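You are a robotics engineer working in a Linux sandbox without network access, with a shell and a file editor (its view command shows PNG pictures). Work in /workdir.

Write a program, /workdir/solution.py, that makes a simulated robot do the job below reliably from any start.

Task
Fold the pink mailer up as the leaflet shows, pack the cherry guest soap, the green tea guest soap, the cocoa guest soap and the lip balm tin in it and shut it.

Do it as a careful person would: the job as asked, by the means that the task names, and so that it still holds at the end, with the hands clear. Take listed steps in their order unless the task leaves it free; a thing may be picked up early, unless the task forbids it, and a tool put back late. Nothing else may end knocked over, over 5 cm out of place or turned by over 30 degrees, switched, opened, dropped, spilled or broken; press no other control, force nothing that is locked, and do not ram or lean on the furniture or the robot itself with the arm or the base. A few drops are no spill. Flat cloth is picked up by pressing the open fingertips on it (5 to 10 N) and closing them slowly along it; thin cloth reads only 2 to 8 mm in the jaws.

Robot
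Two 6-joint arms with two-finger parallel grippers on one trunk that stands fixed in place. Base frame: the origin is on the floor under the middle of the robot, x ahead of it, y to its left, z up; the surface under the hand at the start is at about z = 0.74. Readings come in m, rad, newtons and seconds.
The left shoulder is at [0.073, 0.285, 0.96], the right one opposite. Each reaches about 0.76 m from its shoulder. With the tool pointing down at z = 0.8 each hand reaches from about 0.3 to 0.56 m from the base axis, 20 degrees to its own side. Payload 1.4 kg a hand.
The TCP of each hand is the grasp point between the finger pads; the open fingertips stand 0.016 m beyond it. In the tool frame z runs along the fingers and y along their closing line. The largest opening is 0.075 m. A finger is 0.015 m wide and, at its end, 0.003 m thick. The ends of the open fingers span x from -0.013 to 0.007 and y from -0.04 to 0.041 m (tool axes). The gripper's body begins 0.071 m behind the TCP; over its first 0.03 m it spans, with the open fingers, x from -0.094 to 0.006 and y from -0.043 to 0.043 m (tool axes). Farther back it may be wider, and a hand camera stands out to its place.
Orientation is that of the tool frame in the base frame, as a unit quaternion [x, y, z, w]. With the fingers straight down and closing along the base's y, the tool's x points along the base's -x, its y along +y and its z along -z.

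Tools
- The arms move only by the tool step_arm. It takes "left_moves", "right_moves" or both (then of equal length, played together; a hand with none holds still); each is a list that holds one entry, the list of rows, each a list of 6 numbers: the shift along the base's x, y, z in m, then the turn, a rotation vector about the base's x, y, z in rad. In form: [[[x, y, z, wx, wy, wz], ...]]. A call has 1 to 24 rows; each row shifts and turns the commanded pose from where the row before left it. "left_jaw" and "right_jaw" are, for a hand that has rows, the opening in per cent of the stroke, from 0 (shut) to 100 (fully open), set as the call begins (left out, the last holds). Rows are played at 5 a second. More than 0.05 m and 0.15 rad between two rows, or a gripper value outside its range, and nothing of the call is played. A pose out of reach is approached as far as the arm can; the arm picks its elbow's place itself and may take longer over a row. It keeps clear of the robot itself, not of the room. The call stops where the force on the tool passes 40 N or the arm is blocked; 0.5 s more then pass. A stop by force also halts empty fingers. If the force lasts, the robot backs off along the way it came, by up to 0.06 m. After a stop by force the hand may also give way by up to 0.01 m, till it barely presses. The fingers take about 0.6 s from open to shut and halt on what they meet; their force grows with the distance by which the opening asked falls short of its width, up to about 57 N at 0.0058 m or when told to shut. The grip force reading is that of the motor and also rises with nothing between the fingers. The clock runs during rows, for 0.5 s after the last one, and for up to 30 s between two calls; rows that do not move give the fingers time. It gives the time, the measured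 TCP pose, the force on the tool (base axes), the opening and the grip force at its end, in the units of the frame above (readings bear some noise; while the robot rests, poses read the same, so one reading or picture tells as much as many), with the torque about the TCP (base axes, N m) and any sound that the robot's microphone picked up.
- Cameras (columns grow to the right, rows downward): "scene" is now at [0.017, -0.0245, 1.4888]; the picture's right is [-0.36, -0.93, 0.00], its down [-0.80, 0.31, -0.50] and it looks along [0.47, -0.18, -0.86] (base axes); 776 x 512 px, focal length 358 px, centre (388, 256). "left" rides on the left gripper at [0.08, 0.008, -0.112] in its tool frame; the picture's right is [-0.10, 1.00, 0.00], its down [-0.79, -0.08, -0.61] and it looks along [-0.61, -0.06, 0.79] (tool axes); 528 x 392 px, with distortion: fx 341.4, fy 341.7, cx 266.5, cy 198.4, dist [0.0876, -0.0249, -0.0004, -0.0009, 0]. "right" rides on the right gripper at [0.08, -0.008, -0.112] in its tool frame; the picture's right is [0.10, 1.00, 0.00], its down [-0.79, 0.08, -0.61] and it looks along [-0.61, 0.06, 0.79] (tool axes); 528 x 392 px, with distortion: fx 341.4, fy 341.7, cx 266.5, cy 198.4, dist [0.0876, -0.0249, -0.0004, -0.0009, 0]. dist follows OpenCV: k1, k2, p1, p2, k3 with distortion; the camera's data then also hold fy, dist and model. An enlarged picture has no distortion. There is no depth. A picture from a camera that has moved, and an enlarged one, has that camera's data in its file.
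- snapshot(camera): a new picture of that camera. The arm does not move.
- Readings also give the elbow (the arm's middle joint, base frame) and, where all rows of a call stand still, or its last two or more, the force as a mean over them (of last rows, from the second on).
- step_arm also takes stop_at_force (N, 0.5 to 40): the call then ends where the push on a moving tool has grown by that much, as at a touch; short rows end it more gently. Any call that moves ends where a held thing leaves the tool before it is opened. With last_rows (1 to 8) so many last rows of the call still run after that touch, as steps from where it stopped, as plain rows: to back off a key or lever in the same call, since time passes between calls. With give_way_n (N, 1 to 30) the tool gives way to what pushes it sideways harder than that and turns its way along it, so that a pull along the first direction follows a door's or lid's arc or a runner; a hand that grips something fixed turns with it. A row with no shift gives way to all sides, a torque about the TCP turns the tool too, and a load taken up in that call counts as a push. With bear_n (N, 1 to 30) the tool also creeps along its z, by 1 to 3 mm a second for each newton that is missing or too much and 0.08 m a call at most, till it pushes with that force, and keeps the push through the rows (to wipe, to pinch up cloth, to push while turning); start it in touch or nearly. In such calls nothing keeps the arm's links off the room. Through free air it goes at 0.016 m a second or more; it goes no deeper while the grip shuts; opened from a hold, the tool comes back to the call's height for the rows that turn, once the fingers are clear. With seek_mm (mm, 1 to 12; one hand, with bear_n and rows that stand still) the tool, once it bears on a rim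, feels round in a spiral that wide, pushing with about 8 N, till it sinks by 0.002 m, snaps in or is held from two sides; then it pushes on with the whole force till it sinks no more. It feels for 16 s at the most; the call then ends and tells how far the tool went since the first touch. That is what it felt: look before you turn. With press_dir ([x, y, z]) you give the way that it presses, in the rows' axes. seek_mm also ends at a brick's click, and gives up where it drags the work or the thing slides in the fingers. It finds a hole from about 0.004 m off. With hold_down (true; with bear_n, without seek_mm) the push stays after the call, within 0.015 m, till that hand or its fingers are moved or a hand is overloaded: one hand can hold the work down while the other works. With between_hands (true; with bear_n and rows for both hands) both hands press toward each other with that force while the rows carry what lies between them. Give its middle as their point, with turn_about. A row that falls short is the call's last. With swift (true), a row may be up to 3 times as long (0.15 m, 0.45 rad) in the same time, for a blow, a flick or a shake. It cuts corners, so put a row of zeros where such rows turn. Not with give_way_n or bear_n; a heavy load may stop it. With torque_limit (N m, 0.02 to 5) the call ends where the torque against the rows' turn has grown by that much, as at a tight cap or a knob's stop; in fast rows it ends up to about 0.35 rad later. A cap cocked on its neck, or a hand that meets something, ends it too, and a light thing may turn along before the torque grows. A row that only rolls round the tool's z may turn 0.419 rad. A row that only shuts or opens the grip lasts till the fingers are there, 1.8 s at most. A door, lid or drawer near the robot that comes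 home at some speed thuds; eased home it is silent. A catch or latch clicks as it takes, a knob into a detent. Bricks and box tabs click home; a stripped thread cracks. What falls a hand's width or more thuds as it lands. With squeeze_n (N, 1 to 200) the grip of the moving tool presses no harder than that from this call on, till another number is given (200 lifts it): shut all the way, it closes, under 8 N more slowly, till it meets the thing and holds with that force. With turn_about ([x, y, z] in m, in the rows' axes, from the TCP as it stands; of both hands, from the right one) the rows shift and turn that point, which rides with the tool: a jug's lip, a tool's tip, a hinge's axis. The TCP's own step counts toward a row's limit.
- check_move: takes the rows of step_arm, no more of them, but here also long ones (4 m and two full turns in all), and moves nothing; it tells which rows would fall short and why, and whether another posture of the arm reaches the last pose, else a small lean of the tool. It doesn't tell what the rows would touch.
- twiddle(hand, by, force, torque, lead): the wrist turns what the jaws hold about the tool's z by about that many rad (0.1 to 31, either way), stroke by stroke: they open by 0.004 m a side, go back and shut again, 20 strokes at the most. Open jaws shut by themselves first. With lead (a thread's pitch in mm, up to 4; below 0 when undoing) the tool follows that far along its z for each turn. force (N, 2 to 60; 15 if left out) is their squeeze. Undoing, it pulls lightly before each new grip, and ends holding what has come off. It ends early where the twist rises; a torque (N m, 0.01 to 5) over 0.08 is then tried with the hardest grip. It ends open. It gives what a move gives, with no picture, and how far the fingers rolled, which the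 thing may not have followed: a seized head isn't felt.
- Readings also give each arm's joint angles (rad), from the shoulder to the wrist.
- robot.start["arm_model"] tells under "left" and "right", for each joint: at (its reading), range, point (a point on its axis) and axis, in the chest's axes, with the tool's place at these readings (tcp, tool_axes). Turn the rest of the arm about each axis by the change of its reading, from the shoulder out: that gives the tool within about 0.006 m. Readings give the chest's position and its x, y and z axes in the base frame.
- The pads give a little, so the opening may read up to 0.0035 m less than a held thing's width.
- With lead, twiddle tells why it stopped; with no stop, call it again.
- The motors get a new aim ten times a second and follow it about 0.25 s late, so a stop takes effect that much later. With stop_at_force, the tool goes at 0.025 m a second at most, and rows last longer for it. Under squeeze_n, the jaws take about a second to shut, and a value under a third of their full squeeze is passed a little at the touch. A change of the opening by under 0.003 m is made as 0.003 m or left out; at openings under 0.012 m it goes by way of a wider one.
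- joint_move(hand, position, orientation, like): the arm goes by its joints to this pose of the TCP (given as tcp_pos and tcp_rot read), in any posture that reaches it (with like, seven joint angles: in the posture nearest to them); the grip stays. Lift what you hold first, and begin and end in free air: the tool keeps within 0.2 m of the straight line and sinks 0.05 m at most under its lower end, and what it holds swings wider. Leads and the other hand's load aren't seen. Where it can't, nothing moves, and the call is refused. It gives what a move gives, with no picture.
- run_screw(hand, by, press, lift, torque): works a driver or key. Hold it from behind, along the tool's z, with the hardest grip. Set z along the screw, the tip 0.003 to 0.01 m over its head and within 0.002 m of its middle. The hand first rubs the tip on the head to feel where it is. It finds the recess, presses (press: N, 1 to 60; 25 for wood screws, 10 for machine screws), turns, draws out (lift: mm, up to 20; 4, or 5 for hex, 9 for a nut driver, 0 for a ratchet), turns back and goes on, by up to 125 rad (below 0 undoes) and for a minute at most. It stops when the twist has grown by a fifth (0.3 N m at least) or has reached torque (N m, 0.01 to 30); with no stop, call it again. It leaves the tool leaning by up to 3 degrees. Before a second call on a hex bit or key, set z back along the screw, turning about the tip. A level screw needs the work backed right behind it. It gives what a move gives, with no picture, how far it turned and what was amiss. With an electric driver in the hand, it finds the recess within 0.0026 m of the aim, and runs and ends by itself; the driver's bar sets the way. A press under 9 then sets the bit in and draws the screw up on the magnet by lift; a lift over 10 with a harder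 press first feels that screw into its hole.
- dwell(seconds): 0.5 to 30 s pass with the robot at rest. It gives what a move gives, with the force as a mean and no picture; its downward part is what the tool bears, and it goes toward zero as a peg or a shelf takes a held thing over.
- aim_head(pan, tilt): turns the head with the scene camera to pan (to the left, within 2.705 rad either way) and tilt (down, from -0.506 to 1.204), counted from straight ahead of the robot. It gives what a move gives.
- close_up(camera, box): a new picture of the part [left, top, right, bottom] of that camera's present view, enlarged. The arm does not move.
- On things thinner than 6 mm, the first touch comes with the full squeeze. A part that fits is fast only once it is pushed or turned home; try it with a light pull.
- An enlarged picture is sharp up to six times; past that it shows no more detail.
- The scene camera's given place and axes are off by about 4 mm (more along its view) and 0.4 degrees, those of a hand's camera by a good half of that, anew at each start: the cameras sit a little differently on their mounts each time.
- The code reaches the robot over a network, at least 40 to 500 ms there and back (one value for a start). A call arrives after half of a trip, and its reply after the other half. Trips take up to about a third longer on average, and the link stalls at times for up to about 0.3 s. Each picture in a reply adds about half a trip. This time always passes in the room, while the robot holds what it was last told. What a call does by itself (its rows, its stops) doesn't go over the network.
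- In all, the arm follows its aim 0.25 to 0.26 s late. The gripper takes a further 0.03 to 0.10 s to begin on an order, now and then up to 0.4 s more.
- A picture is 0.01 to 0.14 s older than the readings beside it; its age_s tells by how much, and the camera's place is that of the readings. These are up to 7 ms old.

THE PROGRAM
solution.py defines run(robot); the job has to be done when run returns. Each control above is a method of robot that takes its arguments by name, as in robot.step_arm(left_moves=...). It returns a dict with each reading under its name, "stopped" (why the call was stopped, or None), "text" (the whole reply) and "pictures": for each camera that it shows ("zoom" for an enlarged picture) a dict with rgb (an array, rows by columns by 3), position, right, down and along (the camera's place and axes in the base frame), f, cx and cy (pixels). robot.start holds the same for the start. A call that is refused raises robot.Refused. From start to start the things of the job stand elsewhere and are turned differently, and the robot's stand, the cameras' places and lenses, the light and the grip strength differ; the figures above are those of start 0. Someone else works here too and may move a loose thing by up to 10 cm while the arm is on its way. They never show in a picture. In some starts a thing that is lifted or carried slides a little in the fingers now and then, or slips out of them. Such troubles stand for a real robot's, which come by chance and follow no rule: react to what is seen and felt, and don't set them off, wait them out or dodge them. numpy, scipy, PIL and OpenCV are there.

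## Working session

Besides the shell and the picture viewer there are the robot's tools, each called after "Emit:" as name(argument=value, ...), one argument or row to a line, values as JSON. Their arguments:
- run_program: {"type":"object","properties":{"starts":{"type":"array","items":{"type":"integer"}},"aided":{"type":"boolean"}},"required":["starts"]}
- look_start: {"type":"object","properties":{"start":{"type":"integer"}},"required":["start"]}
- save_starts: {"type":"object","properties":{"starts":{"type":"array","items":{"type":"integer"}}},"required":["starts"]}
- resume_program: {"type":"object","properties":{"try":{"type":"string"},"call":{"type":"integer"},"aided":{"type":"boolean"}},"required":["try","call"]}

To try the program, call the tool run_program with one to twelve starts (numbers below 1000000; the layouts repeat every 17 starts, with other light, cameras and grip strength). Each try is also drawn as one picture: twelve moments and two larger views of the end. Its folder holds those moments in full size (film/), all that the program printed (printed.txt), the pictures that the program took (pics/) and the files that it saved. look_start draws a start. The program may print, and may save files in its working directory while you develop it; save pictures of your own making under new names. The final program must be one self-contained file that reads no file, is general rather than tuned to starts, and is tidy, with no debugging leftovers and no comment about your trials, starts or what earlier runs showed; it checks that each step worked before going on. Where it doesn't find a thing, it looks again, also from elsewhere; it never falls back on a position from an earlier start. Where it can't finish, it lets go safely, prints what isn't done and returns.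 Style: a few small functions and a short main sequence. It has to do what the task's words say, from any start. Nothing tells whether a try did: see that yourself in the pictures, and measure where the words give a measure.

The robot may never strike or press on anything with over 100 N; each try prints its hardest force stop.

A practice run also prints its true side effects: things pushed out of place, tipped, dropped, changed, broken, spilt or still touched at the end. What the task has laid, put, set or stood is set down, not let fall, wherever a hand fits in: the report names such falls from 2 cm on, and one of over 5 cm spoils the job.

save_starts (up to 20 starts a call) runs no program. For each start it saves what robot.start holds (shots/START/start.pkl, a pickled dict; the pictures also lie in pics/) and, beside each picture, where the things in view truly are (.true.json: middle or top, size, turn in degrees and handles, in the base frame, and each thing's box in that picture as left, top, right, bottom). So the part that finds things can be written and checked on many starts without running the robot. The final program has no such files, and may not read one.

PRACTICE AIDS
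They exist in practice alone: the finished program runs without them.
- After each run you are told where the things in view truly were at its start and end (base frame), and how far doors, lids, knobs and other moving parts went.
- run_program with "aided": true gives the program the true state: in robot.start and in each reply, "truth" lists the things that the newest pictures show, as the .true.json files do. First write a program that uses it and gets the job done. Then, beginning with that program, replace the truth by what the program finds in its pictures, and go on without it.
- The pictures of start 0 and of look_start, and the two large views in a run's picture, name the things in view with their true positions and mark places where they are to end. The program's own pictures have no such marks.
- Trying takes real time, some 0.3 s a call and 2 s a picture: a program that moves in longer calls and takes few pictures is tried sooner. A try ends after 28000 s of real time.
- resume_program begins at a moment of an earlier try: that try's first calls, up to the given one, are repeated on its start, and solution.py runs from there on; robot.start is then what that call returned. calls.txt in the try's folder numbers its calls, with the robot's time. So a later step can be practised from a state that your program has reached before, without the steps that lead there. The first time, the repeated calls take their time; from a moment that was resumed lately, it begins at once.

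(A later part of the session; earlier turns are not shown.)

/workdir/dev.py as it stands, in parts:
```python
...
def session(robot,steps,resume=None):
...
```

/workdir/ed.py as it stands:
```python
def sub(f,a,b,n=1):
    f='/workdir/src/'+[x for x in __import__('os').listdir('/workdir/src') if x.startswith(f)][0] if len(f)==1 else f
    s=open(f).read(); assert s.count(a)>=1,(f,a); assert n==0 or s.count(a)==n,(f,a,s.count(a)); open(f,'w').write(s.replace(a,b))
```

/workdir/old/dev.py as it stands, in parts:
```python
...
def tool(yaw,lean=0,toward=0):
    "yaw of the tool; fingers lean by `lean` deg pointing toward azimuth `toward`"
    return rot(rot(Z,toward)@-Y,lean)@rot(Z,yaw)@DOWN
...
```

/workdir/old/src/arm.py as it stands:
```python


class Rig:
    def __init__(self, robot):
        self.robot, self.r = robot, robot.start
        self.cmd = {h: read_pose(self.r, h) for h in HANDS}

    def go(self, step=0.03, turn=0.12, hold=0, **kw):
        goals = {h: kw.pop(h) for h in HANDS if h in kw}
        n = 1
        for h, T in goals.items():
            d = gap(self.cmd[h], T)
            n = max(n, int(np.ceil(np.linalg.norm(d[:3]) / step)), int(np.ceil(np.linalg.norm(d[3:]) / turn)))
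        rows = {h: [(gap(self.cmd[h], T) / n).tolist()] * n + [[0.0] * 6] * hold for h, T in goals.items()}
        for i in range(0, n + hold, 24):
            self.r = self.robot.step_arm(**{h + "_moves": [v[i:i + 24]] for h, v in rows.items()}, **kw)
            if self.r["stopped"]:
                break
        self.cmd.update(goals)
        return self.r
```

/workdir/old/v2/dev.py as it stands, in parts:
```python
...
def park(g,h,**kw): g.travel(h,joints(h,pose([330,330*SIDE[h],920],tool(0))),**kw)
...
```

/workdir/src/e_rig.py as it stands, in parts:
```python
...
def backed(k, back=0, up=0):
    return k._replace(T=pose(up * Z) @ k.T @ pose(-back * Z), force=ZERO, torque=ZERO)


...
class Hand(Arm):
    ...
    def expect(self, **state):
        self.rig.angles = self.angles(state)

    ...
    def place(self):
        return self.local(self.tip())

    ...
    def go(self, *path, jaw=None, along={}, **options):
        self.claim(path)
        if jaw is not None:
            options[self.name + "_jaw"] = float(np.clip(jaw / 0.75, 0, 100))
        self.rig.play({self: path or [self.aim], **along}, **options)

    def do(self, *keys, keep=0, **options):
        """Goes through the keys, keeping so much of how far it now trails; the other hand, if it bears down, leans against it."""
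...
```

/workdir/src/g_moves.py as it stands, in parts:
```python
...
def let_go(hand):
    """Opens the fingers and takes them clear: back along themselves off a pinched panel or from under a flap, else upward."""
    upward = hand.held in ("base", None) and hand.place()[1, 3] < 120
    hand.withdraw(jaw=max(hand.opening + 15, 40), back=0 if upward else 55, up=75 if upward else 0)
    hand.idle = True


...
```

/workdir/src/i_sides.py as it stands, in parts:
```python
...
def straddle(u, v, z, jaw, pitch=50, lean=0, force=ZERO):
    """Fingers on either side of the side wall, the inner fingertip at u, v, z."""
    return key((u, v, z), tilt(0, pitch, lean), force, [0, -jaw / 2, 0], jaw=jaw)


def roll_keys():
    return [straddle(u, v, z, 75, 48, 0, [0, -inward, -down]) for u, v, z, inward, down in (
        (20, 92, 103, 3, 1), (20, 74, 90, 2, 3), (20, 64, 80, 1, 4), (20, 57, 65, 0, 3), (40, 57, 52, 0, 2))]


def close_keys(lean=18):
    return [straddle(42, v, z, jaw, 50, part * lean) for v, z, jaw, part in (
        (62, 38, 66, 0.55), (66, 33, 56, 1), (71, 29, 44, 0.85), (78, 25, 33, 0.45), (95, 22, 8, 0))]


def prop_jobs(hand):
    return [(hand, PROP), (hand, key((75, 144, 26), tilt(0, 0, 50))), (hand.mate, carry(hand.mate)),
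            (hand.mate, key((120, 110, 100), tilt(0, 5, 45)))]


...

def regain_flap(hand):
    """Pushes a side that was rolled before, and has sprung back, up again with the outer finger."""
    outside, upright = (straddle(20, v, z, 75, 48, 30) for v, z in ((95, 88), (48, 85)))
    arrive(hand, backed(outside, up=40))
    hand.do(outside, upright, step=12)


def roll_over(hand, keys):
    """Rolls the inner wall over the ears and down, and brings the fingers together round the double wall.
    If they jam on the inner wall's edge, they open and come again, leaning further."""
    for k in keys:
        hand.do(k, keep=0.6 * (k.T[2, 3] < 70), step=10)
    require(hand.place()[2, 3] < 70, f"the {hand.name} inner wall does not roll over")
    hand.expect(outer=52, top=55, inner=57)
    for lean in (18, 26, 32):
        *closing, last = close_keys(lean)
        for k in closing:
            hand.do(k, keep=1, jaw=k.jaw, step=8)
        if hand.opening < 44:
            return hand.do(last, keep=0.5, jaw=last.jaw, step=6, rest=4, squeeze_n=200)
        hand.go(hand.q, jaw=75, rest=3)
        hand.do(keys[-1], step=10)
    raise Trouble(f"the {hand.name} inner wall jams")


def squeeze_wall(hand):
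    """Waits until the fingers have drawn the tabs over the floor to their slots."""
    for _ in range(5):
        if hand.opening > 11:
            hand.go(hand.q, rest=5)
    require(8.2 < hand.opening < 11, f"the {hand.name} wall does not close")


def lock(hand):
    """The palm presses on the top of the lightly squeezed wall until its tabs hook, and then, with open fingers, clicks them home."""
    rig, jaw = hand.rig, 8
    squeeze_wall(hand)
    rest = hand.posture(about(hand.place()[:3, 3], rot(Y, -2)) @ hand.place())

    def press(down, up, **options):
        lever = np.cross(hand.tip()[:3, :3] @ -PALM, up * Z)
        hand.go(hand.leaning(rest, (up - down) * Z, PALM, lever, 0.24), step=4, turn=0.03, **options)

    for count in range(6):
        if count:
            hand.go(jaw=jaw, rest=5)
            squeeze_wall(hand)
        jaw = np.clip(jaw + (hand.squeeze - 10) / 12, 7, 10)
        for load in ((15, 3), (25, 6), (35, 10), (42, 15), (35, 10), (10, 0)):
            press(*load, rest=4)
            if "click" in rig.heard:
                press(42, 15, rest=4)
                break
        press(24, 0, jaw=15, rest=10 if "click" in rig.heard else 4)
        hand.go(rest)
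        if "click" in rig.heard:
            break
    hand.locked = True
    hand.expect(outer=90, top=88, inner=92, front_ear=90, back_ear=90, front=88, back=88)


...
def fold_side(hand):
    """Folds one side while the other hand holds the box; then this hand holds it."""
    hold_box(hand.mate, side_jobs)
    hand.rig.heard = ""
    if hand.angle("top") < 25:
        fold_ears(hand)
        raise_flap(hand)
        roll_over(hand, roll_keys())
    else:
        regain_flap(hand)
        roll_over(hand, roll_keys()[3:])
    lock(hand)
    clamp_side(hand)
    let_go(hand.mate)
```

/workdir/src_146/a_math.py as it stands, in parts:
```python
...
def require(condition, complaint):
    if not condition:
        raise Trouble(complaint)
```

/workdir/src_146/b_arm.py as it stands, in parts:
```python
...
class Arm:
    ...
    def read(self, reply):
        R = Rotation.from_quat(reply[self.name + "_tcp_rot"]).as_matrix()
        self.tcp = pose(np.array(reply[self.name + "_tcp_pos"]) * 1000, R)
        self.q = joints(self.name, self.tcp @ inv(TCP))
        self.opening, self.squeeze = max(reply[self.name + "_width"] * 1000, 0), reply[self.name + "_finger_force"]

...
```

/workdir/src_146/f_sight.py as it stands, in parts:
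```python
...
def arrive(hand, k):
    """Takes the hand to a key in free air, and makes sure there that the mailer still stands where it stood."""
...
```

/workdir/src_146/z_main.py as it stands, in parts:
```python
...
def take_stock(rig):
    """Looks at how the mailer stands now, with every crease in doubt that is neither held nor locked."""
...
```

View /workdir/runs/153_start204/film.png

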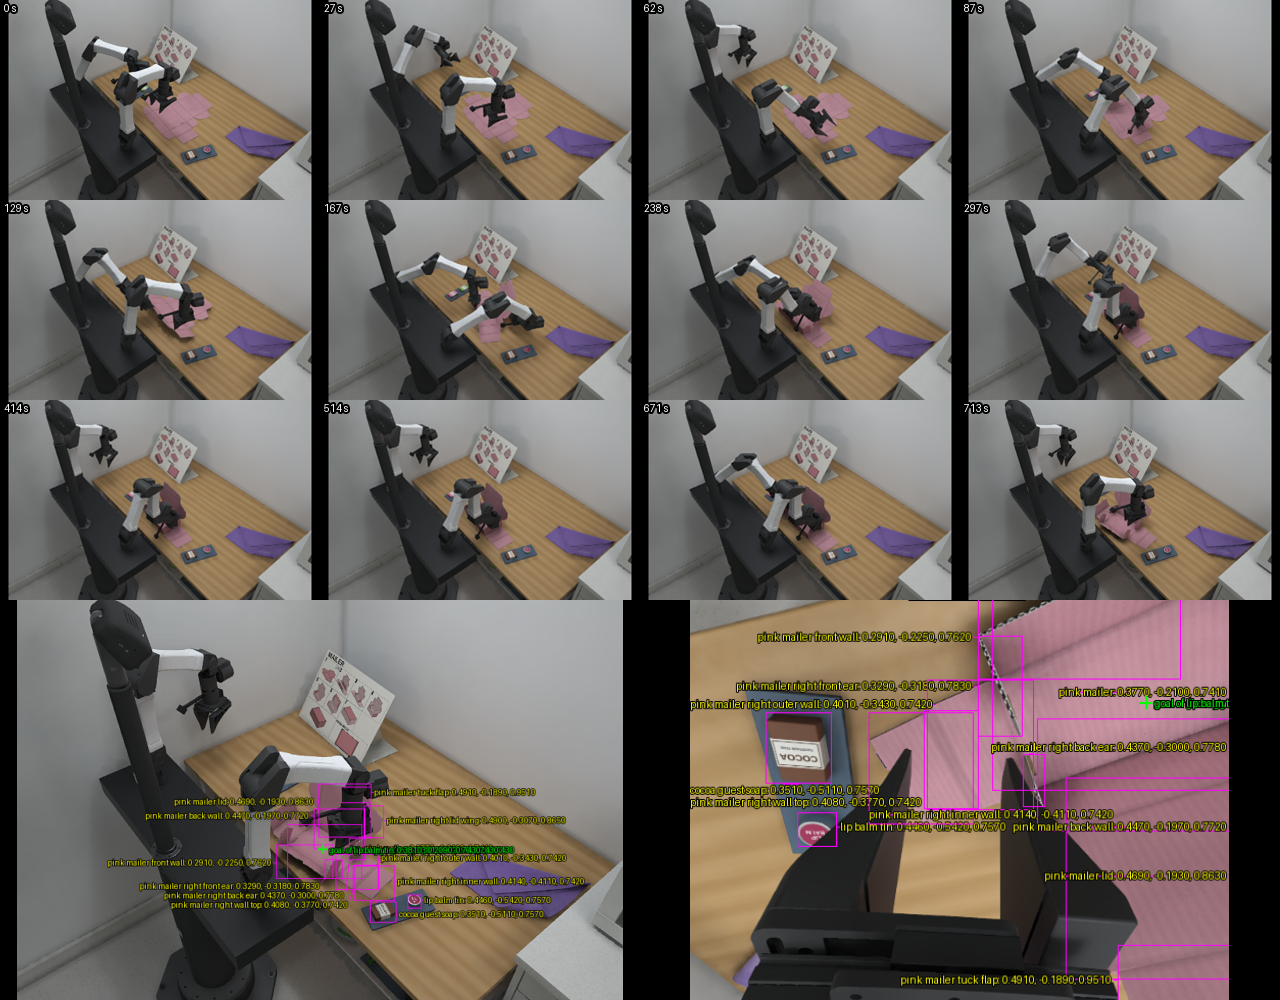

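```bash
cd /workdir && for s in 2 3 9 13; do echo "# $s"; grep -A12 "=== .* roll_over" runs/146_start$s/log.txt | grep -E "roll_over|squeeze" | sed 's/fold_side.roll_over//; s/STOP.*/STOP/' | cut -c1-110 | sed -n '5,12p'; done; printf "exec(open('/workdir/dev.py').read())\nD.most=0\ndef run(robot): session(robot,whole)\n" > solution.py
```

```text
# 2
246  l[11 94 55]P[-3 2 3] lt=68 li=46
247  l[30 93 45]P[1 2 -2] lo=87 li=55 lfe=89
248  l[40 89 38]P[2 2 -1]w66.1/1 li=63
249  l[43 92 31]P[0 2 0]w56.3/0 lt=65 li=76
250  l[44 90 27]P[-1 3 1]w44.2/0 lt=64 li=83
251  l[44 91 26]P[-1 3 1]w33.3/0 lt=62 li=91
252  l[45 101 25]P[1 0 -3]w9.5/19 lo=90 li=116
=== 295 roll_over right t=481 real=1534
# 3
240  l[15 92 59]P[-1 1 -1] li=43 lt=64
241  l[26 91 42]P[1 1 -3] li=66 lfe=94 lt=59
242  l[40 89 36]P[2 1 -2]w65.8/0 li=75 lfe=89 lt=58 lo=88
243  l[42 90 32]P[2 2 -2]w55.9/0 li=83 lt=56
244  l[43 91 30]P[1 2 -2]w44.1/1 li=91 lt=53
245  l[44 91 29]P[0 0 0]w32.1/4 li=102 lt=50 STOP
246  l[45 92 26]P[2 2 -4]w31.5/1 li=104
247  l[46 101 25]P[2 -0 -4]w8.4/43 li=123 lt=56 lo=90 M[413 -148 0 0]
# 9
255  l[12 92 57]P[-1 1 -1] lt=85 li=23
256  l[27 93 41]P[1 1 -2] rfe=90 lt=91 li=33
257  l[42 89 38]P[1 2 -1]w65.7/0 lt=92 li=35
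258  l[43 91 32]P[1 2 -2]w55.9/0 lt=94 li=44
259  l[43 92 26]P[1 2 -1]w44.1/0 li=52
260  l[43 92 25]P[0 2 -1]w33.1/0 lt=96 li=58
261  l[46 100 26]P[1 0 -2]w8.7/32 lt=72 li=108
=== 294 roll_over right t=504 real=1521
# 13
236  l[12 93 57]P[0 1 -2] lt=94 li=14
237  l[31 90 46]P[1 1 -3] li=23
238  l[42 87 40]P[2 1 -3]w66.1/0 li=29
239  l[44 91 31]P[2 1 -3]w56.2/1 li=44
240  l[43 94 28]P[1 1 -3]w44.2/1 li=53
241  l[42 94 24]P[1 1 -3]w33.4/0 li=61
242  l[45 101 24]P[2 -0 -4]w9.0/23 lt=70 li=110
=== 272 roll_over right t=372 real=1179
```

Emit:
run_program(
  starts=[204,205],
  aided=true,
)

```text
start 204: the program ran to its end; ended at 353 s after 232 calls; force stops 0; side effects: mailer right back ear is still touched; mailer left side is still touched; mailer left inner is still touched; mailer right front ear is still touched; picture: runs/154_start204/film.png
truly, at the start (base frame, m): pink mailer middle [0.461, -0.183, 0.741], turned -96.0 degrees; cherry guest soap middle [0.39, 0.135, 0.757], turned -88.0 degrees; pink mailer inside top [0.465, -0.183, 0.743], turned -96.0 degrees; green tea guest soap middle [0.489, 0.139, 0.757], turned -88.0 degrees; cocoa guest soap middle [0.352, -0.506, 0.757], turned -110.0 degrees; lip balm tin middle [0.446, -0.54, 0.757], turned -110.0 degrees; pink mailer left front ear middle [0.38, -0.045, 0.741], turned to -0.0 degrees (shut 90.0, open 0.0); pink mailer right front ear middle [0.354, -0.301, 0.741], turned to -0.0 degrees (shut 90.0, open 0.0); pink mailer front wall middle [0.366, -0.173, 0.741], turned to 0.0 degrees (shut 90.0, open 0.0); pink mailer left outer wall middle [0.474, -0.048, 0.741], turned to 0.0 degrees (shut 90.0, open 0.0); pink mailer left wall top middle [0.478, -0.014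, 0.741], turned to 0.0 degrees (shut 90.0, open 0.0); pink mailer right outer wall middle [0.448, -0.317, 0.741], turned to 0.0 degrees (shut 90.0, open 0.0); pink mailer left inner wall middle [0.481, 0.021, 0.741], turned to 0.0 degrees (shut 90.0, open 0.0); pink mailer right wall top middle [0.444, -0.352, 0.741], turned to 0.0 degrees (shut 90.0, open 0.0); order board middle [0.439, 0.137, 0.744], turned -88.0 degrees; pink mailer right inner wall middle [0.441, -0.386, 0.741], turned to 0.0 degrees (shut 90.0, open 0.0)
truly, at the end (base frame, m): pink mailer middle [0.407, -0.175, 0.742], turned -93.0 degrees; cherry guest soap middle [0.39, 0.135, 0.757], turned -88.0 degrees; green tea guest soap middle [0.489, 0.139, 0.757], turned -88.0 degrees; cocoa guest soap middle [0.352, -0.506, 0.757], turned -110.0 degrees; lip balm tin middle [0.446, -0.54, 0.757], turned -110.0 degrees; pink mailer right back ear middle [0.438, -0.276, 0.772], turned to 90.0 degrees (shut 90.0, open 0.0); pink mailer left back ear middle [0.448, -0.076, 0.773], turned to 89.5 degrees (shut 90.0, open 0.0); pink mailer left inner wall middle [0.412, -0.085, 0.776], turned to 79.9 degrees (shut 90.0, open 0.0); pink mailer left outer wall middle [0.412, -0.071, 0.774], turned to 89.0 degrees (shut 90.0, open 0.0); pink mailer left wall top middle [0.412, -0.074, 0.805], turned to 86.0 degrees (shut 90.0, open 0.0); pink mailer right outer wall middle [0.401, -0.309, 0.742], turned to 0.8 degrees (shut 90.0, open 0.0); pink mailer right front ear middle [0.365, -0.273, 0.774], turned to 89.8 degrees (shut 90.0, open 0.0); pink mailer left front ear middle [0.374, -0.073, 0.775], turned to 89.4 degrees (shut 90.0, open 0.0); pink mailer right wall top middle [0.399, -0.344, 0.742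], turned to 0.0 degrees (shut 90.0, open 0.0); pink mailer left lid wing middle [0.478, -0.063, 0.869], turned to 0.7 degrees (shut 90.0, open 0.0); pink mailer back wall middle [0.472, -0.178, 0.773], turned to 89.1 degrees (shut 90.0, open 0.0)
truly, parts that move: pink mailer left front ear turns from 90 (shut) to 0 (open) degrees: -0 at the start, -0 to 157.9 on the way, 89.4 at the end; pink mailer right front ear turns from 90 (shut) to 0 (open) degrees: -0 at the start, -0 to 158.4 on the way, 89.8 at the end; pink mailer front wall turns from 90 (shut) to 0 (open) degrees: 0 at the start, 0 to 90 on the way, 87.4 at the end; pink mailer left outer wall turns from 90 (shut) to 0 (open) degrees: 0 at the start, 0 to 90.4 on the way, 89 at the end; pink mailer left wall top turns from 90 (shut) to 0 (open) degrees: 0 at the start, 0 to 93.2 on the way, 86 at the end; pink mailer right outer wall turns from 90 (shut) to 0 (open) degrees: 0 at the start, 0 to 11.3 on the way, 0.8 at the end; pink mailer left inner wall turns from 90 (shut) to 0 (open) degrees: 0 at the start, 0 to 79.9 on the way, 79.9 at the end; pink mailer right wall top turns from 90 (shut) to 0 (open) degrees: 0 at the start, 0 to 0 on the way, 0 at the end

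start 205: the program ran to its end; ended at 399 s after 271 calls; force stops 0; side effects: mailer right side is still touched; mailer right inner is still touched; mailer left side is still touched; mailer left inner is still touched; mailer right roll is still touched; picture: runs/154_start205/film.png
truly, at the start (base frame, m): pink mailer middle [0.461, 0.047, 0.741], turned -68.0 degrees; cherry guest soap middle [0.43, 0.373, 0.757], turned -103.0 degrees; pink mailer inside top [0.465, 0.048, 0.743], turned -68.0 degrees; green tea guest soap middle [0.527, 0.349, 0.757], turned -103.0 degrees; cocoa guest soap middle [0.421, -0.3, 0.757], turned -90.0 degrees; lip balm tin middle [0.521, -0.3, 0.757], turned -90.0 degrees; pink mailer left inner wall middle [0.384, 0.236, 0.741], turned to 0.0 degrees (shut 90.0, open 0.0); pink mailer left wall top middle [0.397, 0.204, 0.741], turned to 0.0 degrees (shut 90.0, open 0.0); pink mailer left front ear middle [0.325, 0.131, 0.741], turned to -0.0 degrees (shut 90.0, open 0.0); pink mailer left outer wall middle [0.41, 0.172, 0.741], turned to 0.0 degrees (shut 90.0, open 0.0); pink mailer right front ear middle [0.422, -0.108, 0.741], turned to -0.0 degrees (shut 90.0, open 0.0); pink mailer front wall middle [0.373, 0.011, 0.741], turned to 0.0 degrees (shut 90.0, open 0.0); pink mailer left back ear middle [0.5, 0.201, 0.741], turned to 0.0 degrees (shut 90.0, open 0.0); pink mailer right outer wall middle [0.512, -0.078, 0.741], turned to 0.0 degrees (shut 90.0, open 0.0); order board middle [0.479, 0.361, 0.744], turned -103.0 degrees; pink mailer right wall top middle [0.525, -0.111, 0.741], turned to 0.0 degrees (shut 90.0, open 0.0)
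truly, at the end (base frame, m): pink mailer middle [0.417, -0.007, 0.743], turned -93.0 degrees; cherry guest soap middle [0.43, 0.373, 0.757], turned -103.0 degrees; pink mailer inside top [0.421, -0.007, 0.745], turned -93.0 degrees; green tea guest soap middle [0.527, 0.349, 0.757], turned -103.0 degrees; cocoa guest soap middle [0.421, -0.3, 0.757], turned -90.0 degrees; lip balm tin middle [0.521, -0.3, 0.757], turned -90.0 degrees; pink mailer left back ear middle [0.459, 0.09, 0.777], turned to 89.5 degrees (shut 90.0, open 0.0); pink mailer right back ear middle [0.448, -0.109, 0.773], turned to 89.5 degrees (shut 90.0, open 0.0); pink mailer right outer wall middle [0.411, -0.111, 0.773], turned to 89.6 degrees (shut 90.0, open 0.0); pink mailer right inner wall middle [0.411, -0.104, 0.774], turned to 90.6 degrees (shut 90.0, open 0.0); pink mailer left outer wall middle [0.423, 0.096, 0.777], turned to 89.6 degrees (shut 90.0, open 0.0); pink mailer left inner wall middle [0.422, 0.087, 0.779], turned to 105.1 degrees (shut 90.0, open 0.0); pink mailer right wall top middle [0.411, -0.108, 0.805], turned to 89.9 degrees (shut 90.0, open 0.0); pink mailer left wall top middle [0.422, 0.092, 0.809], turned to 70.4 degrees (shut 90.0, open 0.0); pink mailer right front ear middle [0.374, -0.105, 0.774], turned to 89.5 degrees (shut 90.0, open 0.0); pink mailer left front ear middle [0.385, 0.095, 0.777], turned to 89.5 degrees (shut 90.0, open 0.0)
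truly, parts that move: pink mailer left inner wall turns from 90 (shut) to 0 (open) degrees: 0 at the start, -2.5 to 105.1 on the way, 105.1 at the end; pink mailer left wall top turns from 90 (shut) to 0 (open) degrees: 0 at the start, -0.6 to 97.9 on the way, 70.4 at the end; pink mailer left front ear turns from 90 (shut) to 0 (open) degrees: -0 at the start, -0 to 162.8 on the way, 89.5 at the end; pink mailer left outer wall turns from 90 (shut) to 0 (open) degrees: 0 at the start, 0 to 90.4 on the way, 89.6 at the end; pink mailer right front ear turns from 90 (shut) to 0 (open) degrees: -0 at the start, -0 to 157.4 on the way, 89.5 at the end; pink mailer front wall turns from 90 (shut) to 0 (open) degrees: 0 at the start, 0 to 89.2 on the way, 85.3 at the end; pink mailer left back ear turns from 90 (shut) to 0 (open) degrees: 0 at the start, -7.8 to 151.6 on the way, 89.5 at the end; pink mailer right outer wall turns from 90 (shut) to 0 (open) degrees: 0 at the start, 0 to 90.4 on the way, 89.6 at the end
```

```bash
cd /workdir; for s in 204 205; do echo "# $s"; awk '/=== .* roll_over/{f=1} /=== .* (hold_box|FAILED)/{f=0} f' runs/154_start$s/log.txt | grep -v "lock/press" | sed 's/fold_side.roll_over//; s/STOP.*left the tool.*/STOP-left/' | cut -c1-130 ; grep -E "RENEW|NOTE|OFF" runs/154_start$s/log.txt | cut -c1-200; done; grep -h "lock/squeeze_wall\|roll_over.*w[0-9]\.\|roll_over.*w1[0-9]\." runs/146_start*/log.txt | grep -o "w[0-9.]*/[0-9]*" | tr '\n' ' '
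```

```text
# 204
=== 216 roll_over left t=330 real=765
217  l[15 124 103]P[-1 -1 2] lo=90 lt=18 li=11
218  l[15 111 92]P[-0 -1 -1] lfe=90 lt=42 li=14
219  l[15 106 76]P[-1 0 -1] lt=69
220  l[14 95 58]P[-1 1 -1] lt=88 li=18
221  l[28 93 43]P[1 1 -3] rfe=90 lt=91 li=31
222  l[39 97 21]P[1 1 -2]w66.1/0 lt=93 li=50
223  l[39 93 19]P[2 0 -2]w56.3/2 
224  l[40 94 19]P[-2 4 3]w44.3/1 li=56
225  l[43 92 33]P[-1 3 2]w33.6/1 lo=88 lt=91 li=54 lbe=90
226  l[44 94 32]P[-3 3 4]w19.1/58 li=71 M[407 -174 -3 0]
=== 226 lock left t=344 real=798
227 lock/squeeze_wall l[45 94 33]P[-0 0 1]w18.9/55 li=73
228 lock/squeeze_wall l[45 94 33]P[-0 0 0]w18.5/53 lt=90 li=74
229 lock/squeeze_wall l[46 94 33]P[-0 0 0]w18.3/51 li=76
230 lock/squeeze_wall l[46 95 33]P[-0 0 0]w17.8/50 lt=87 li=78
231 lock/squeeze_wall l[46 95 33]P[-0 0 0]w17.6/48 li=80
RETRY Trouble: the left wall does not close. attempt fold_box fold_side lock squeeze_wall require
=== 231 TROUBLE t=352 real=822
FAILED RuntimeError('too many troubles') 04, in fold_side
    lock(hand)
    ~~~~^^^^^^
  File "<string>", line 108, in g
  File "/workdir/src/i_sides.py", line 155, in lock
    squeeze_wall(hand)
    ~~~~~~~~~~~~^^^^^^
  File "/workdir/src/i_sides.py", line 149, in squeeze_wall
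    require(8.2 < hand.opening < 11, f"the {hand.name} wall does not close")
    ~~~~~~~^^^^^^^^^^^^^^^^^^^^^^^^^^^^^^^^^^^^^^^^^^^^^^^^^^^^^^^^^^^^^^^^^
  File "/workdir/src/a_math.py", line 102, in require
    raise Trouble(complaint)
<run_path>.Trouble: the left wall does not close

During handling of the above exception, another exception occurred:

Traceback (most recent call last):
  File "<string>", line 140, in session
  File "<string>", line 130, in whole
  File "/workdir/src/z_main.py", line 101, in attempt
    print(f"Trouble: {trouble}.")
    ~~~~~^^^^^^^^^^^^^^^^^^^^^^^^
  File "<string>", line 126, in print
RuntimeError: too many troubles
 attempt
   RENEW l arrive/travel [-0.3  1.5  0.4 -1.9 -0.8  1.5] [-0.3  0.7  0.2 -0.1 -0.4 -0.1] 
# 205
=== 215 roll_over right t=322 real=745
216  r[9 130 98]P[-2 -1 4] rfe=90 ro=90 rt=14 ri=11
217  r[11 114 85]P[-2 -0 2] rt=52
218  r[11 106 72]P[-2 0 2] rt=76
219  r[11 94 58]P[-2 2 2] rt=90 ri=16
220  r[28 95 43]P[-0 2 -0] ri=33
221  r[40 93 30]P[4 1 -5]w66.0/1 ri=41
222  r[42 92 23]P[4 0 -5]w56.1/0 ri=46
223  r[42 94 22]P[0 3 -1]w44.5/0 ri=55
224  r[43 95 22]P[-4 3 4]w34.0/1 ri=65
225  r[41 101 23]P[-5 2 6]w9.9/12 rt=70 ri=109
=== 225 lock right t=336 real=783
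   LAG 0.22
230 fold_side/lock r[42 100 22]P[-2 1 2]w15.6/0 
231 fold_side/clamp_side r[42 102 22]P[-2 0 1]w8.8/53 
232 keep_hold/press_down r[41 105 21]P[-0 0 -10]w8.8/54 
233 let_go/withdraw l[41 98 17]P[0 -0 -1]w2.0/53 
234 let_go/withdraw l[41 98 17]P[-0 -0 -0]w40.1/0 lfe=73 lbe=86
235 let_go/withdraw l[33 102 79]P[-2 0 3]w40.1/0 
=== 255 roll_over left t=377 real=892
256  l[14 131 100]P[-1 -2 1] li=8 lt=13 lo=90
257  l[14 117 87]P[-0 -2 -1] li=12 lt=51
258  l[12 105 75]P[0 -0 -2] lt=77 lfe=90
259  l[10 96 55]P[-1 1 -0] li=16 lt=97 lo=88
   LAG 0.16
260  l[29 94 44]P[2 1 -4] li=26
   LAG 0.16
261  l[41 93 30]P[5 -0 -6]w66.0/1 li=35
   LAG 0.16
262  l[42 92 25]P[2 1 -1]w56.1/1 li=40
   LAG 0.16
263  l[42 93 24]P[3 1 -4]w44.2/1 li=48
   LAG 0.16
264  l[42 97 21]P[-1 2 0]w33.7/0 li=61
   LAG 0.16
265  l[42 93 24]P[-7 5 8]w23.1/53 li=68 lt=95
   LAG 0.16
=== 265 lock left t=390 real=923
266 lock/squeeze_wall l[44 97 25]P[-3 1 3]w13.6/25 li=102 lt=72 lo=90 M[417 -7 -3 1]
267 lock/squeeze_wall l[44 98 25]P[-1 0 1]w13.3/32 
268 lock/squeeze_wall l[45 99 26]P[-0 -0 0]w12.9/30 li=104
269 lock/squeeze_wall l[45 99 26]P[-0 0 0]w12.6/29 
270 lock/squeeze_wall l[45 99 25]P[0 -0 -0]w12.2/27 lt=70
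RETRY Trouble: the left wall does not close. attempt fold_box fold_side lock squeeze_wall require
=== 270 TROUBLE t=399 real=949
FAILED RuntimeError('too many troubles') 04, in fold_side
    lock(hand)
    ~~~~^^^^^^
  File "<string>", line 108, in g
  File "/workdir/src/i_sides.py", line 155, in lock
    squeeze_wall(hand)
    ~~~~~~~~~~~~^^^^^^
  File "/workdir/src/i_sides.py", line 149, in squeeze_wall
    require(8.2 < hand.opening < 11, f"the {hand.name} wall does not close")
    ~~~~~~~^^^^^^^^^^^^^^^^^^^^^^^^^^^^^^^^^^^^^^^^^^^^^^^^^^^^^^^^^^^^^^^^^
  File "/workdir/src/a_math.py", line 102, in require
    raise Trouble(complaint)
<run_path>.Trouble: the left wall does not close

During handling of the above exception, another exception occurred:

Traceback (most recent call last):
  File "<string>", line 140, in session
  File "<string>", line 130, in whole
  File "/workdir/src/z_main.py", line 101, in attempt
    print(f"Trouble: {trouble}.")
    ~~~~~^^^^^^^^^^^^^^^^^^^^^^^^
  File "<string>", line 126, in print
RuntimeError: too many troubles
 attempt
   OFF l [ 0.2  1.8 -2.5  1.6 -0.5 -0.9]
   RENEW l arrive/travel [ 0.2  1.8 -2.5  1.6 -0.5 -0.9] [ 0.1  1.  -1.2  1.  -0.5 -0.7] 
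   OFF l [ 0.1 -1.  -0.  -0.   0.5  1.7]
   OFF l [ 0.1  0.2 -1.8  0.5  0.5  1.7]
   RENEW l view_from/travel [ 0.1  0.2 -1.8  0.5  0.5  1.7] [-0.   0.1 -0.6  0.2  0.3  0.6] 
w9.0/23 w9.0/20 w8.7/33 w10.0/10 w9.4/7 w8.8/30 w9.5/19 w8.7/32 w8.4/43 w15.4/35 w8.9/34 w18.5/45 w8.8/29 w8.8/33 w15.4/29 w8.6/37 w9.3/11 w61.2/58 w61.2/57 w61.2/57 w61.2/58 w61.2/58 w59.2/57 w58.8/57 w58.8/57 w58.8/56 w58.8/56 w58.5/57 w58.5/57 w58.5/57 w58.5/56 w58.5/56 w58.8/57 w58.8/56 w58.8/56 w58.8/56 w58.8/57 w8.7/24 w8.7/33 w52.1/46 w52.1/45 w51.7/43 w51.7/42 w51.3/42 w7.2/0 w7.6/0 w8.7/32 w9.1/9 
```

```bash
cd /workdir && cat > p2.py <<'EOF'
from ed import sub
import re
s=open('src/i_sides.py').read()
a=s.index('def roll_keys'); b=s.index('def prop_jobs')
s=s[:a]+'''def roll_keys():
    return [straddle(20, v, z, 75, 48, 0, [0, -inward, -down]) for v, z, inward, down in (
        (92, 103, 3, 1), (74, 90, 2, 3), (64, 80, 1, 4), (58, 65, 0, 3))]


def close_keys():
    """The outer finger stays so near the wall that the inner one cannot slip off the inner wall's edge."""
    return [straddle(42, v, z, jaw) for v, z, jaw in ((59, 51, 58), (64, 39, 48), (69, 31, 41), (74, 26, 35), (79, 23, 29), (95, 22, 8))]


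'''+s[b:]
a=s.index('def regain_flap'); b=s.index('def lock')
s=s[:a]+'''def regain_flap(hand):
    """Pushes a side that was rolled before, and has sprung back, up again with the outer finger."""
    outside, upright = (straddle(20, v, z, 75, 48, 38) for v, z in ((105, 84), (50, 90)))
    arrive(hand, backed(outside, up=45))
    hand.do(outside, upright, step=12)


def roll_over(hand, keys):
    """Rolls the inner wall over the ears and down, and brings the fingers together round the double wall."""
    for k in keys:
        hand.do(k, keep=0.6 * (k.T[2, 3] < 70), jaw=k.jaw, step=10)
    require(hand.place()[2, 3] < 78, f"the {hand.name} inner wall does not roll over")
    hand.expect(outer=52, top=55, inner=57)
    *keys, last = close_keys()
    for k in keys:
        hand.do(k, keep=0.6 if k is keys[0] else 1, jaw=k.jaw, step=8)
    hand.do(last, keep=0.5, jaw=last.jaw, step=6, rest=4, squeeze_n=200)


def squeeze_wall(hand):
    """Waits until the fingers have drawn the tabs over the floor to their slots; where these stick, it takes the wall anew."""
    for count in range(1, 9):
        if hand.opening > 11 and count % 3:
            hand.go(hand.q, rest=5)
        elif hand.opening > 11:
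            hand.go(jaw=hand.opening + 10, rest=2)
            hand.do(backed(close_keys()[-1], up=-3), step=6)
            hand.go(jaw=6, rest=5)
    require(8.2 < hand.opening < 11, f"the {hand.name} wall does not close")


'''+s[b:]
s=s.replace("roll_over(hand, roll_keys()[3:])","roll_over(hand, [straddle(30, 57, 66, 60, 48, 18)])")
open('src/i_sides.py','w').write(s)
EOF
python3 p2.py && cat > solution.py <<'EOF'
exec(open('/workdir/dev.py').read())
def steps(rig):
    h=rig.hands['left']; rig.heard=''
    roll_over(h,roll_keys()); squeeze_wall(h)
    let_go(h); h.park(); take_stock(rig); fold_side(h)
def run(robot): session(robot,steps,('146_start8',238))
EOF
echo ok
```

```text
ok
```

Emit:
resume_program(
  try="146_start8",
  call=238,
  aided=true,
)

```text
start 8: the program ran to its end; ended at 398 s after 42 calls; force stops 0; side effects: order board was pushed out of place; mailer right back ear is still touched; mailer left side is still touched; mailer left inner is still touched; picture: runs/155_start8/film.png
truly, at the start (base frame, m): pink mailer middle [0.317, -0.068, 0.741], turned -85.0 degrees; cherry guest soap middle [0.292, 0.235, 0.757], turned -107.0 degrees; pink mailer inside top [0.321, -0.067, 0.743], turned -85.0 degrees; green tea guest soap middle [0.388, 0.206, 0.757], turned -107.0 degrees; cocoa guest soap middle [0.401, -0.453, 0.757], turned 67.0 degrees; lip balm tin middle [0.309, -0.414, 0.757], turned 67.0 degrees; pink mailer right inner wall middle [0.334, -0.271, 0.741], turned to 0.0 degrees (shut 90.0, open 0.0); pink mailer right wall top middle [0.331, -0.237, 0.741], turned to 0.0 degrees (shut 90.0, open 0.0); pink mailer left outer wall middle [0.306, 0.067, 0.741], turned to 0.0 degrees (shut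 90.0, open 0.0); pink mailer right outer wall middle [0.329, -0.202, 0.741], turned to 0.0 degrees (shut 90.0, open 0.0); pink mailer left wall top middle [0.303, 0.102, 0.741], turned to 0.0 degrees (shut 90.0, open 0.0); pink mailer left front ear middle [0.212, 0.052, 0.741], turned to -0.0 degrees (shut 90.0, open 0.0); pink mailer right front ear middle [0.234, -0.204, 0.741], turned to -0.0 degrees (shut 90.0, open 0.0); pink mailer left inner wall middle [0.3, 0.136, 0.741], turned to 0.0 degrees (shut 90.0, open 0.0); pink mailer left back ear middle [0.4, 0.068, 0.741], turned to 0.0 degrees (shut 90.0, open 0.0); pink mailer right back ear middle [0.422, -0.188, 0.741], turned to 0.0 degrees (shut 90.0, open 0.0)
truly, at the end (base frame, m): pink mailer middle [0.387, -0.099, 0.742], turned -102.0 degrees; cherry guest soap middle [0.227, 0.269, 0.757], turned -132.0 degrees; pink mailer inside top [0.391, -0.1, 0.743], turned -102.0 degrees; green tea guest soap middle [0.301, 0.202, 0.757], turned -132.0 degrees; cocoa guest soap middle [0.401, -0.453, 0.757], turned 67.0 degrees; lip balm tin middle [0.309, -0.414, 0.757], turned 67.0 degrees; pink mailer right back ear middle [0.403, -0.207, 0.774], turned to 85.8 degrees (shut 90.0, open 0.0); pink mailer left back ear middle [0.445, -0.009, 0.774], turned to 90.1 degrees (shut 90.0, open 0.0); pink mailer left wall top middle [0.408, -0.001, 0.807], turned to 43.2 degrees (shut 90.0, open 0.0); pink mailer left inner wall middle [0.406, -0.009, 0.779], turned to 124.7 degrees (shut 90.0, open 0.0); pink mailer left outer wall middle [0.408, 0.002, 0.773], turned to 90.4 degrees (shut 90.0, open 0.0); pink mailer right outer wall middle [0.359, -0.231, 0.742], turned to 0.6 degrees (shut 90.0, open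 0.0); pink mailer right front ear middle [0.326, -0.19, 0.776], turned to 85.6 degrees (shut 90.0, open 0.0); pink mailer left lid wing middle [0.483, -0.001, 0.868], turned to 1.4 degrees (shut 90.0, open 0.0); pink mailer right wall top middle [0.351, -0.265, 0.742], turned to 0.0 degrees (shut 90.0, open 0.0); pink mailer left front ear middle [0.369, 0.007, 0.776], turned to 89.9 degrees (shut 90.0, open 0.0)
truly, parts that move: pink mailer right inner wall turns from 90 (shut) to 0 (open) degrees: 0 at the start, 0 to 0 on the way, -0 at the end; pink mailer right wall top turns from 90 (shut) to 0 (open) degrees: 0 at the start, 0 to 0.1 on the way, 0 at the end; pink mailer left outer wall turns from 90 (shut) to 0 (open) degrees: 0 at the start, 0 to 91.8 on the way, 90.4 at the end; pink mailer right outer wall turns from 90 (shut) to 0 (open) degrees: 0 at the start, 0 to 11.9 on the way, 0.6 at the end; pink mailer left wall top turns from 90 (shut) to 0 (open) degrees: 0 at the start, 0 to 54.2 on the way, 43.2 at the end; pink mailer left front ear turns from 90 (shut) to 0 (open) degrees: -0 at the start, -0 to 155.5 on the way, 89.9 at the end; pink mailer right front ear turns from 90 (shut) to 0 (open) degrees: -0 at the start, -0 to 154.7 on the way, 85.6 at the end; pink mailer left inner wall turns from 90 (shut) to 0 (open) degrees: 0 at the start, 0 to 126.3 on the way, 124.7 at the end
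```

```bash
cd /workdir; sed 's/fold_side.roll_over//; s/STOP.*left the tool.*/STOP-left/' runs/155_start8/log.txt | cut -c1-150
```

```text
=== 238 roll_over left t=332 real=704
239 roll_over l[17 127 100]P[-2 -1 3] rbe=90 li=11 lt=17 rfe=90 lo=92 lbe=105 lfe=95 M[369 -93 -3 0]
240 roll_over l[16 113 90]P[-1 -1 0] li=15 lt=42 lfe=98
241 roll_over l[18 107 81]P[-2 -0 -0] li=20 lt=54 lfe=101
242 roll_over l[18 91 62]P[-2 1 -2] li=64 lt=40 lfe=98
243 roll_over l[36 79 53]P[1 2 -3]w58.1/0 li=78 lt=36 lo=90 lbe=93 lfe=92
244 roll_over l[43 83 49]P[4 1 -6]w48.6/3 li=92 lt=28
245 roll_over l[48 85 47]P[7 -0 -11]w42.9/8 li=101 lt=24 rfe=88 lbe=95 M[372 -93 -4 0]
246 roll_over l[53 86 46]P[9 -1 -15]w37.2/18 rbe=88 li=107 lt=22 rfe=87 M[374 -93 -6 0]
247 roll_over l[55 88 43]P[10 -2 -19]w32.7/30 li=110 lbe=93 M[376 -93 -6 0]
248 roll_over l[56 91 46]P[8 -2 -16]w26.2/43 li=114 lt=28 lfe=90
249 squeeze_wall l[58 94 51]P[0 -1 -1]w19.8/42 li=116 lt=36 lbe=91
250 squeeze_wall l[58 96 51]P[0 -0 -0]w16.3/38 lt=42
251 squeeze_wall l[60 92 52]P[-1 0 0]w26.6/0 li=103 lt=40
252 squeeze_wall l[59 91 46]P[1 -1 -5]w27.0/2 li=107
253 squeeze_wall l[58 94 45]P[3 -2 -7]w16.0/38 li=118 lt=46
254 squeeze_wall l[59 97 46]P[1 -1 -1]w10.3/30 li=124 lt=51
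255 let_go/withdraw l[59 98 46]P[-0 -0 0]w9.9/28 lt=53
256 let_go/withdraw l[61 94 48]P[-1 1 1]w39.9/0 li=104 lt=37
257 let_go/withdraw l[59 94 115]P[-1 0 1]w39.5/0 li=72 lt=27 lo=52
258 park/travel l[44 122 172]P[-0 0 -1]w39.5/0 B=85
259 park/travel l[-86 446 186]P[0 -0 1]w39.5/0 F=78
=== 259 take_stock t=366 real=787
262 track  312/0.68 318/0.70 324/0.68 moved [6 -2 -3] err [-0.5 -1.9 -0.1] rbe79(88) li59(72) ro3(1) lt57(27) rfe89(86) lw2(1) lo52(52) lbe12(90) lfe9
=== 262 hold_box right t=368 real=798
   place l [368 -102 -7] -> [368 -102 -7] 2.3 [39 61 26 99] [15 57 10 99] rim 49
263 hold_box/press_down r[37 100 17]P[-3 1 -6]w2.3/52  M[377 -95 -7 0]
266 track  326/0.73 moved [1 -0 -0] err [-0.8 -1.3  0.5] rbe79(88) li59(72) lt57(27) lbe12(90) 
267 hold_box/press_down r[37 100 17]P[-2 1 -7]w2.3/52 
   LAG 0.16
268 arrive/travel l[21 136 103]P[0 0 0] lfe=88
270 track  228/0.67 moved [-0 0 -0] err [-0.8 -1.1  0.4] rbe79(88) li60(72) lt57(27) lbe12(90) 
271 fold_side/regain_flap l[23 89 67]P[5 -5 -5] lo=74
=== 271 roll_over left t=382 real=829
272  l[27 85 56]P[-2 1 2]w59.7/0 li=82 lt=29 lo=80
273  l[47 80 61]P[-3 1 2]w57.0/1 li=85 lt=25 lo=86 lfe=96 M[379 -96 -8 0]
274  l[52 79 58]P[-1 1 -2]w48.3/2 li=88 lt=23 lo=91 lbe=93 lfe=104
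275  l[56 82 56]P[2 -0 -8]w42.2/5 li=100 lt=14 lbe=112 M[381 -96 -9 0]
276  l[57 84 55]P[7 -2 -16]w38.0/16 li=108 lt=8 lbe=109 lfe=100
277  l[59 85 49]P[9 -3 -22]w33.4/20 li=116 lt=2 lbe=105 lfe=97 M[385 -97 -11 0]
   LAG 0.17
278  l[66 91 54]P[5 -3 -16]w15.2/39 rbe=86 li=126 lt=25 lbe=91 lfe=90 M[387 -99 -12 0]
=== 278 lock left t=393 real=856
279 lock/squeeze_wall l[70 93 59]P[1 -1 -2]w12.5/32 lt=37
280 lock/squeeze_wall l[70 95 59]P[0 -0 -0]w11.0/29 li=125 lt=43
FAILED Trouble('the left wall does not close')  fold_side lock squeeze_wall require
=== 280 FAILED t=398 real=867
```

```bash
cd /workdir && cat > p3.py <<'EOF'
s=open('src/i_sides.py').read()
a=s.index('def roll_keys'); b=s.index('def prop_jobs')
s=s[:a]+'''def roll_keys():
    return [straddle(u, v, z, 75, 48, 0, [0, -inward, -down]) for u, v, z, inward, down in (
        (20, 92, 103, 3, 1), (22, 74, 90, 2, 3), (26, 64, 80, 1, 4), (33, 59, 65, -0.3, 3), (40, 60, 52, -1, 2))]


def close_keys(lean=0):
    return [straddle(42, v, z, jaw, 50, part * lean) for v, z, jaw, part in (
        (65, 38, 66, 1), (68, 31, 56, 1), (72, 26, 44, 0.85), (78, 23, 33, 0.45), (95, 22, 8, 0))]


'''+s[b:]
a=s.index('def roll_over'); b=s.index('def squeeze_wall')
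s=s[:a]+'''def roll_over(hand, keys):
    """Rolls the inner wall over the ears and down, and brings the fingers together round the double wall.
    Where they jam on the inner wall's edge, they lean over it."""
    for k in keys:
        hand.do(k, keep=0.6 * (k.T[2, 3] < 70), jaw=k.jaw, step=10)
    require(hand.place()[2, 3] < 70, f"the {hand.name} inner wall does not roll over")
    hand.expect(outer=52, top=55, inner=57)
    keys, lean = close_keys(), 0
    while len(keys) > 1:
        k = keys.pop(0)
        hand.do(k, keep=1 - 0.5 * bool(lean), jaw=k.jaw, step=8)
        if hand.opening > max(k.jaw + 4, 42) and hand.squeeze > 30:
            require(lean < 30, f"the {hand.name} inner wall jams")
            lean += 10 if lean else 20
            hand.go(hand.q, jaw=hand.opening + 8, rest=1)
            keys = close_keys(lean)
    hand.do(keys[0], keep=0.5, jaw=keys[0].jaw, step=6, rest=4, squeeze_n=200)


'''+s[b:]
s=s.replace("require(8.2 < hand.opening < 11,","require(8.2 < hand.opening <= 11,")
open('src/i_sides.py','w').write(s)
EOF
python3 p3.py && cat > solution.py <<'EOF'
exec(open('/workdir/dev.py').read())
def steps(rig):
    h=rig.hands['left']; rig.heard=''
    roll_over(h,roll_keys()); lock(h)
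def run(robot): session(robot,steps,('146_start8',238))
EOF
cat > lg.sh <<'EOF'
sed 's/fold_side.roll_over//; s/STOP.*left the tool.*/STOP-left/' runs/$1/log.txt | grep -v "LAG\|lock/press" | cut -c1-${2:-130}
EOF
```

```text
(no output)
```

Emit:
resume_program(
  try="146_start8",
  call=238,
  aided=true,
)

```text
start 8: the program ran to its end; ended at 517 s after 67 calls; force stops 0; side effects: order board was pushed out of place; mailer right back ear is still touched; mailer right front ear is still touched; picture: runs/156_start8/film.png
truly, at the start (base frame, m): pink mailer middle [0.317, -0.068, 0.741], turned -85.0 degrees; cherry guest soap middle [0.292, 0.235, 0.757], turned -107.0 degrees; pink mailer inside top [0.321, -0.067, 0.743], turned -85.0 degrees; green tea guest soap middle [0.388, 0.206, 0.757], turned -107.0 degrees; cocoa guest soap middle [0.401, -0.453, 0.757], turned 67.0 degrees; lip balm tin middle [0.309, -0.414, 0.757], turned 67.0 degrees; pink mailer right inner wall middle [0.334, -0.271, 0.741], turned to 0.0 degrees (shut 90.0, open 0.0); pink mailer right wall top middle [0.331, -0.237, 0.741], turned to 0.0 degrees (shut 90.0, open 0.0); pink mailer left outer wall middle [0.306, 0.067, 0.741], turned to 0.0 degrees (shut 90.0, open 0.0); pink mailer right outer wall middle [0.329, -0.202, 0.741], turned to 0.0 degrees (shut 90.0, open 0.0); pink mailer left wall top middle [0.303, 0.102, 0.741], turned to 0.0 degrees (shut 90.0, open 0.0); pink mailer left front ear middle [0.212, 0.052, 0.741], turned to -0.0 degrees (shut 90.0, open 0.0); pink mailer right front ear middle [0.234, -0.204, 0.741], turned to -0.0 degrees (shut 90.0, open 0.0); pink mailer left inner wall middle [0.3, 0.136, 0.741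], turned to 0.0 degrees (shut 90.0, open 0.0); pink mailer left back ear middle [0.4, 0.068, 0.741], turned to 0.0 degrees (shut 90.0, open 0.0); pink mailer right back ear middle [0.422, -0.188, 0.741], turned to 0.0 degrees (shut 90.0, open 0.0)
truly, at the end (base frame, m): pink mailer middle [0.373, -0.092, 0.741], turned -94.0 degrees; cherry guest soap middle [0.227, 0.269, 0.757], turned -132.0 degrees; pink mailer inside top [0.377, -0.092, 0.743], turned -94.0 degrees; cocoa guest soap middle [0.401, -0.453, 0.757], turned 67.0 degrees; lip balm tin middle [0.309, -0.414, 0.757], turned 67.0 degrees; pink mailer left back ear middle [0.418, 0.006, 0.774], turned to 89.5 degrees (shut 90.0, open 0.0); pink mailer right back ear middle [0.404, -0.195, 0.774], turned to 88.6 degrees (shut 90.0, open 0.0); pink mailer left outer wall middle [0.38, 0.011, 0.773], turned to 89.6 degrees (shut 90.0, open 0.0); pink mailer left inner wall middle [0.38, 0.004, 0.775], turned to 98.9 degrees (shut 90.0, open 0.0); pink mailer left wall top middle [0.38, 0.008, 0.805], turned to 80.4 degrees (shut 90.0, open 0.0); pink mailer right outer wall middle [0.364, -0.227, 0.742], turned to 0.6 degrees (shut 90.0, open 0.0); pink mailer right front ear middle [0.328, -0.19, 0.775], turned to 88.4 degrees (shut 90.0, open 0.0); pink mailer left front ear middle [0.342, 0.01, 0.775], turned to 89.8 degrees (shut 90.0, open 0.0); pink mailer right wall top middle [0.362, -0.261, 0.742], turned to 0.0 degrees (shut 90.0, open 0.0); pink mailer left lid wing middle [0.453, 0.019, 0.868], turned to 1.3 degrees (shut 90.0, open 0.0); pink mailer back wall middle [0.44, -0.096, 0.773], turned to 85.6 degrees (shut 90.0, open 0.0)
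truly, parts that move: pink mailer right inner wall turns from 90 (shut) to 0 (open) degrees: 0 at the start, 0 to 0 on the way, 0 at the end; pink mailer right wall top turns from 90 (shut) to 0 (open) degrees: 0 at the start, 0 to 0 on the way, 0 at the end; pink mailer left outer wall turns from 90 (shut) to 0 (open) degrees: 0 at the start, 0 to 91.7 on the way, 89.6 at the end; pink mailer right outer wall turns from 90 (shut) to 0 (open) degrees: 0 at the start, 0 to 0.8 on the way, 0.6 at the end; pink mailer left wall top turns from 90 (shut) to 0 (open) degrees: 0 at the start, 0 to 80.4 on the way, 80.4 at the end; pink mailer left front ear turns from 90 (shut) to 0 (open) degrees: -0 at the start, -0 to 100.9 on the way, 89.8 at the end; pink mailer right front ear turns from 90 (shut) to 0 (open) degrees: -0 at the start, -0 to 90.3 on the way, 88.4 at the end; pink mailer left inner wall turns from 90 (shut) to 0 (open) degrees: 0 at the start, 0 to 123.1 on the way, 98.9 at the end
```

```bash
cd /workdir; bash lg.sh 156_start8
```

```text
=== 238 roll_over left t=332 real=0
239 roll_over l[17 127 101]P[-3 -1 4] rbe=90 li=11 lt=16 rfe=90 lo=92 lbe=103 lfe=94 B=84 M[369 -93 -3 0]
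240 roll_over l[16 112 87]P[-1 -1 0] li=15 lt=47 lbe=106 lfe=99
241 roll_over l[26 106 81]P[-3 -0 -1] li=21 lt=54 lfe=101
242 roll_over l[31 94 63]P[-2 1 -2] li=65 lt=39 lfe=97
243 roll_over l[36 94 52]P[-0 3 -4] li=84 lt=32 lbe=94 lfe=94
244 roll_over l[43 88 44]P[1 3 -4]w66.1/1 li=94 lt=29 lo=89 lfe=89
245 roll_over l[46 84 40]P[1 5 -5]w56.2/1 li=99 lt=26
246 roll_over l[46 87 38]P[1 5 -6]w45.6/11 li=107 lt=23
247 roll_over l[48 91 36]P[4 4 -10]w36.9/44 li=113 rfe=88
248 roll_over l[51 95 37]P[5 1 -11]w27.0/44 li=115 lt=34 lbe=92 M[372 -91 -4 0]
=== 248 lock left t=346 real=32
249 lock/squeeze_wall l[54 98 41]P[0 -1 -1]w17.5/41 li=118 lt=46 lbe=90
250 lock/squeeze_wall l[54 102 41]P[0 -1 -0]w9.5/27 li=123 lt=54 lo=90
258 lock l[49 101 30]P[-1 1 2]w15.2/1 li=112 lt=61
259 lock l[50 102 31]P[-0 0 1]w9.5/4 rbe=88 li=120 M[374 -92 -5 0]
268 lock l[49 101 29]P[-3 2 3]w14.8/0 li=108 lt=66
269 lock l[49 103 29]P[-2 1 2]w8.7/52 li=114
277 lock l[48 102 28]P[-2 1 3]w14.8/0 li=109 lt=66
278 lock l[48 102 29]P[-1 1 2]w9.9/1 li=114
286 lock l[48 102 30]P[-1 1 2]w14.8/1 lt=67
287 lock l[48 102 32]P[-1 1 2]w12.9/1 li=113 lt=62
288 lock/squeeze_wall l[47 102 31]P[0 -0 -0]w9.1/14 li=115 lt=65
296 lock l[46 102 28]P[-1 1 3]w14.8/0 li=108 lt=67
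297 lock l[46 103 29]P[-1 1 3]w9.9/1 li=113
305 lock l[47 105 28]P[-0 0 2]w14.8/0 
=== 305 END t=517 real=477
```

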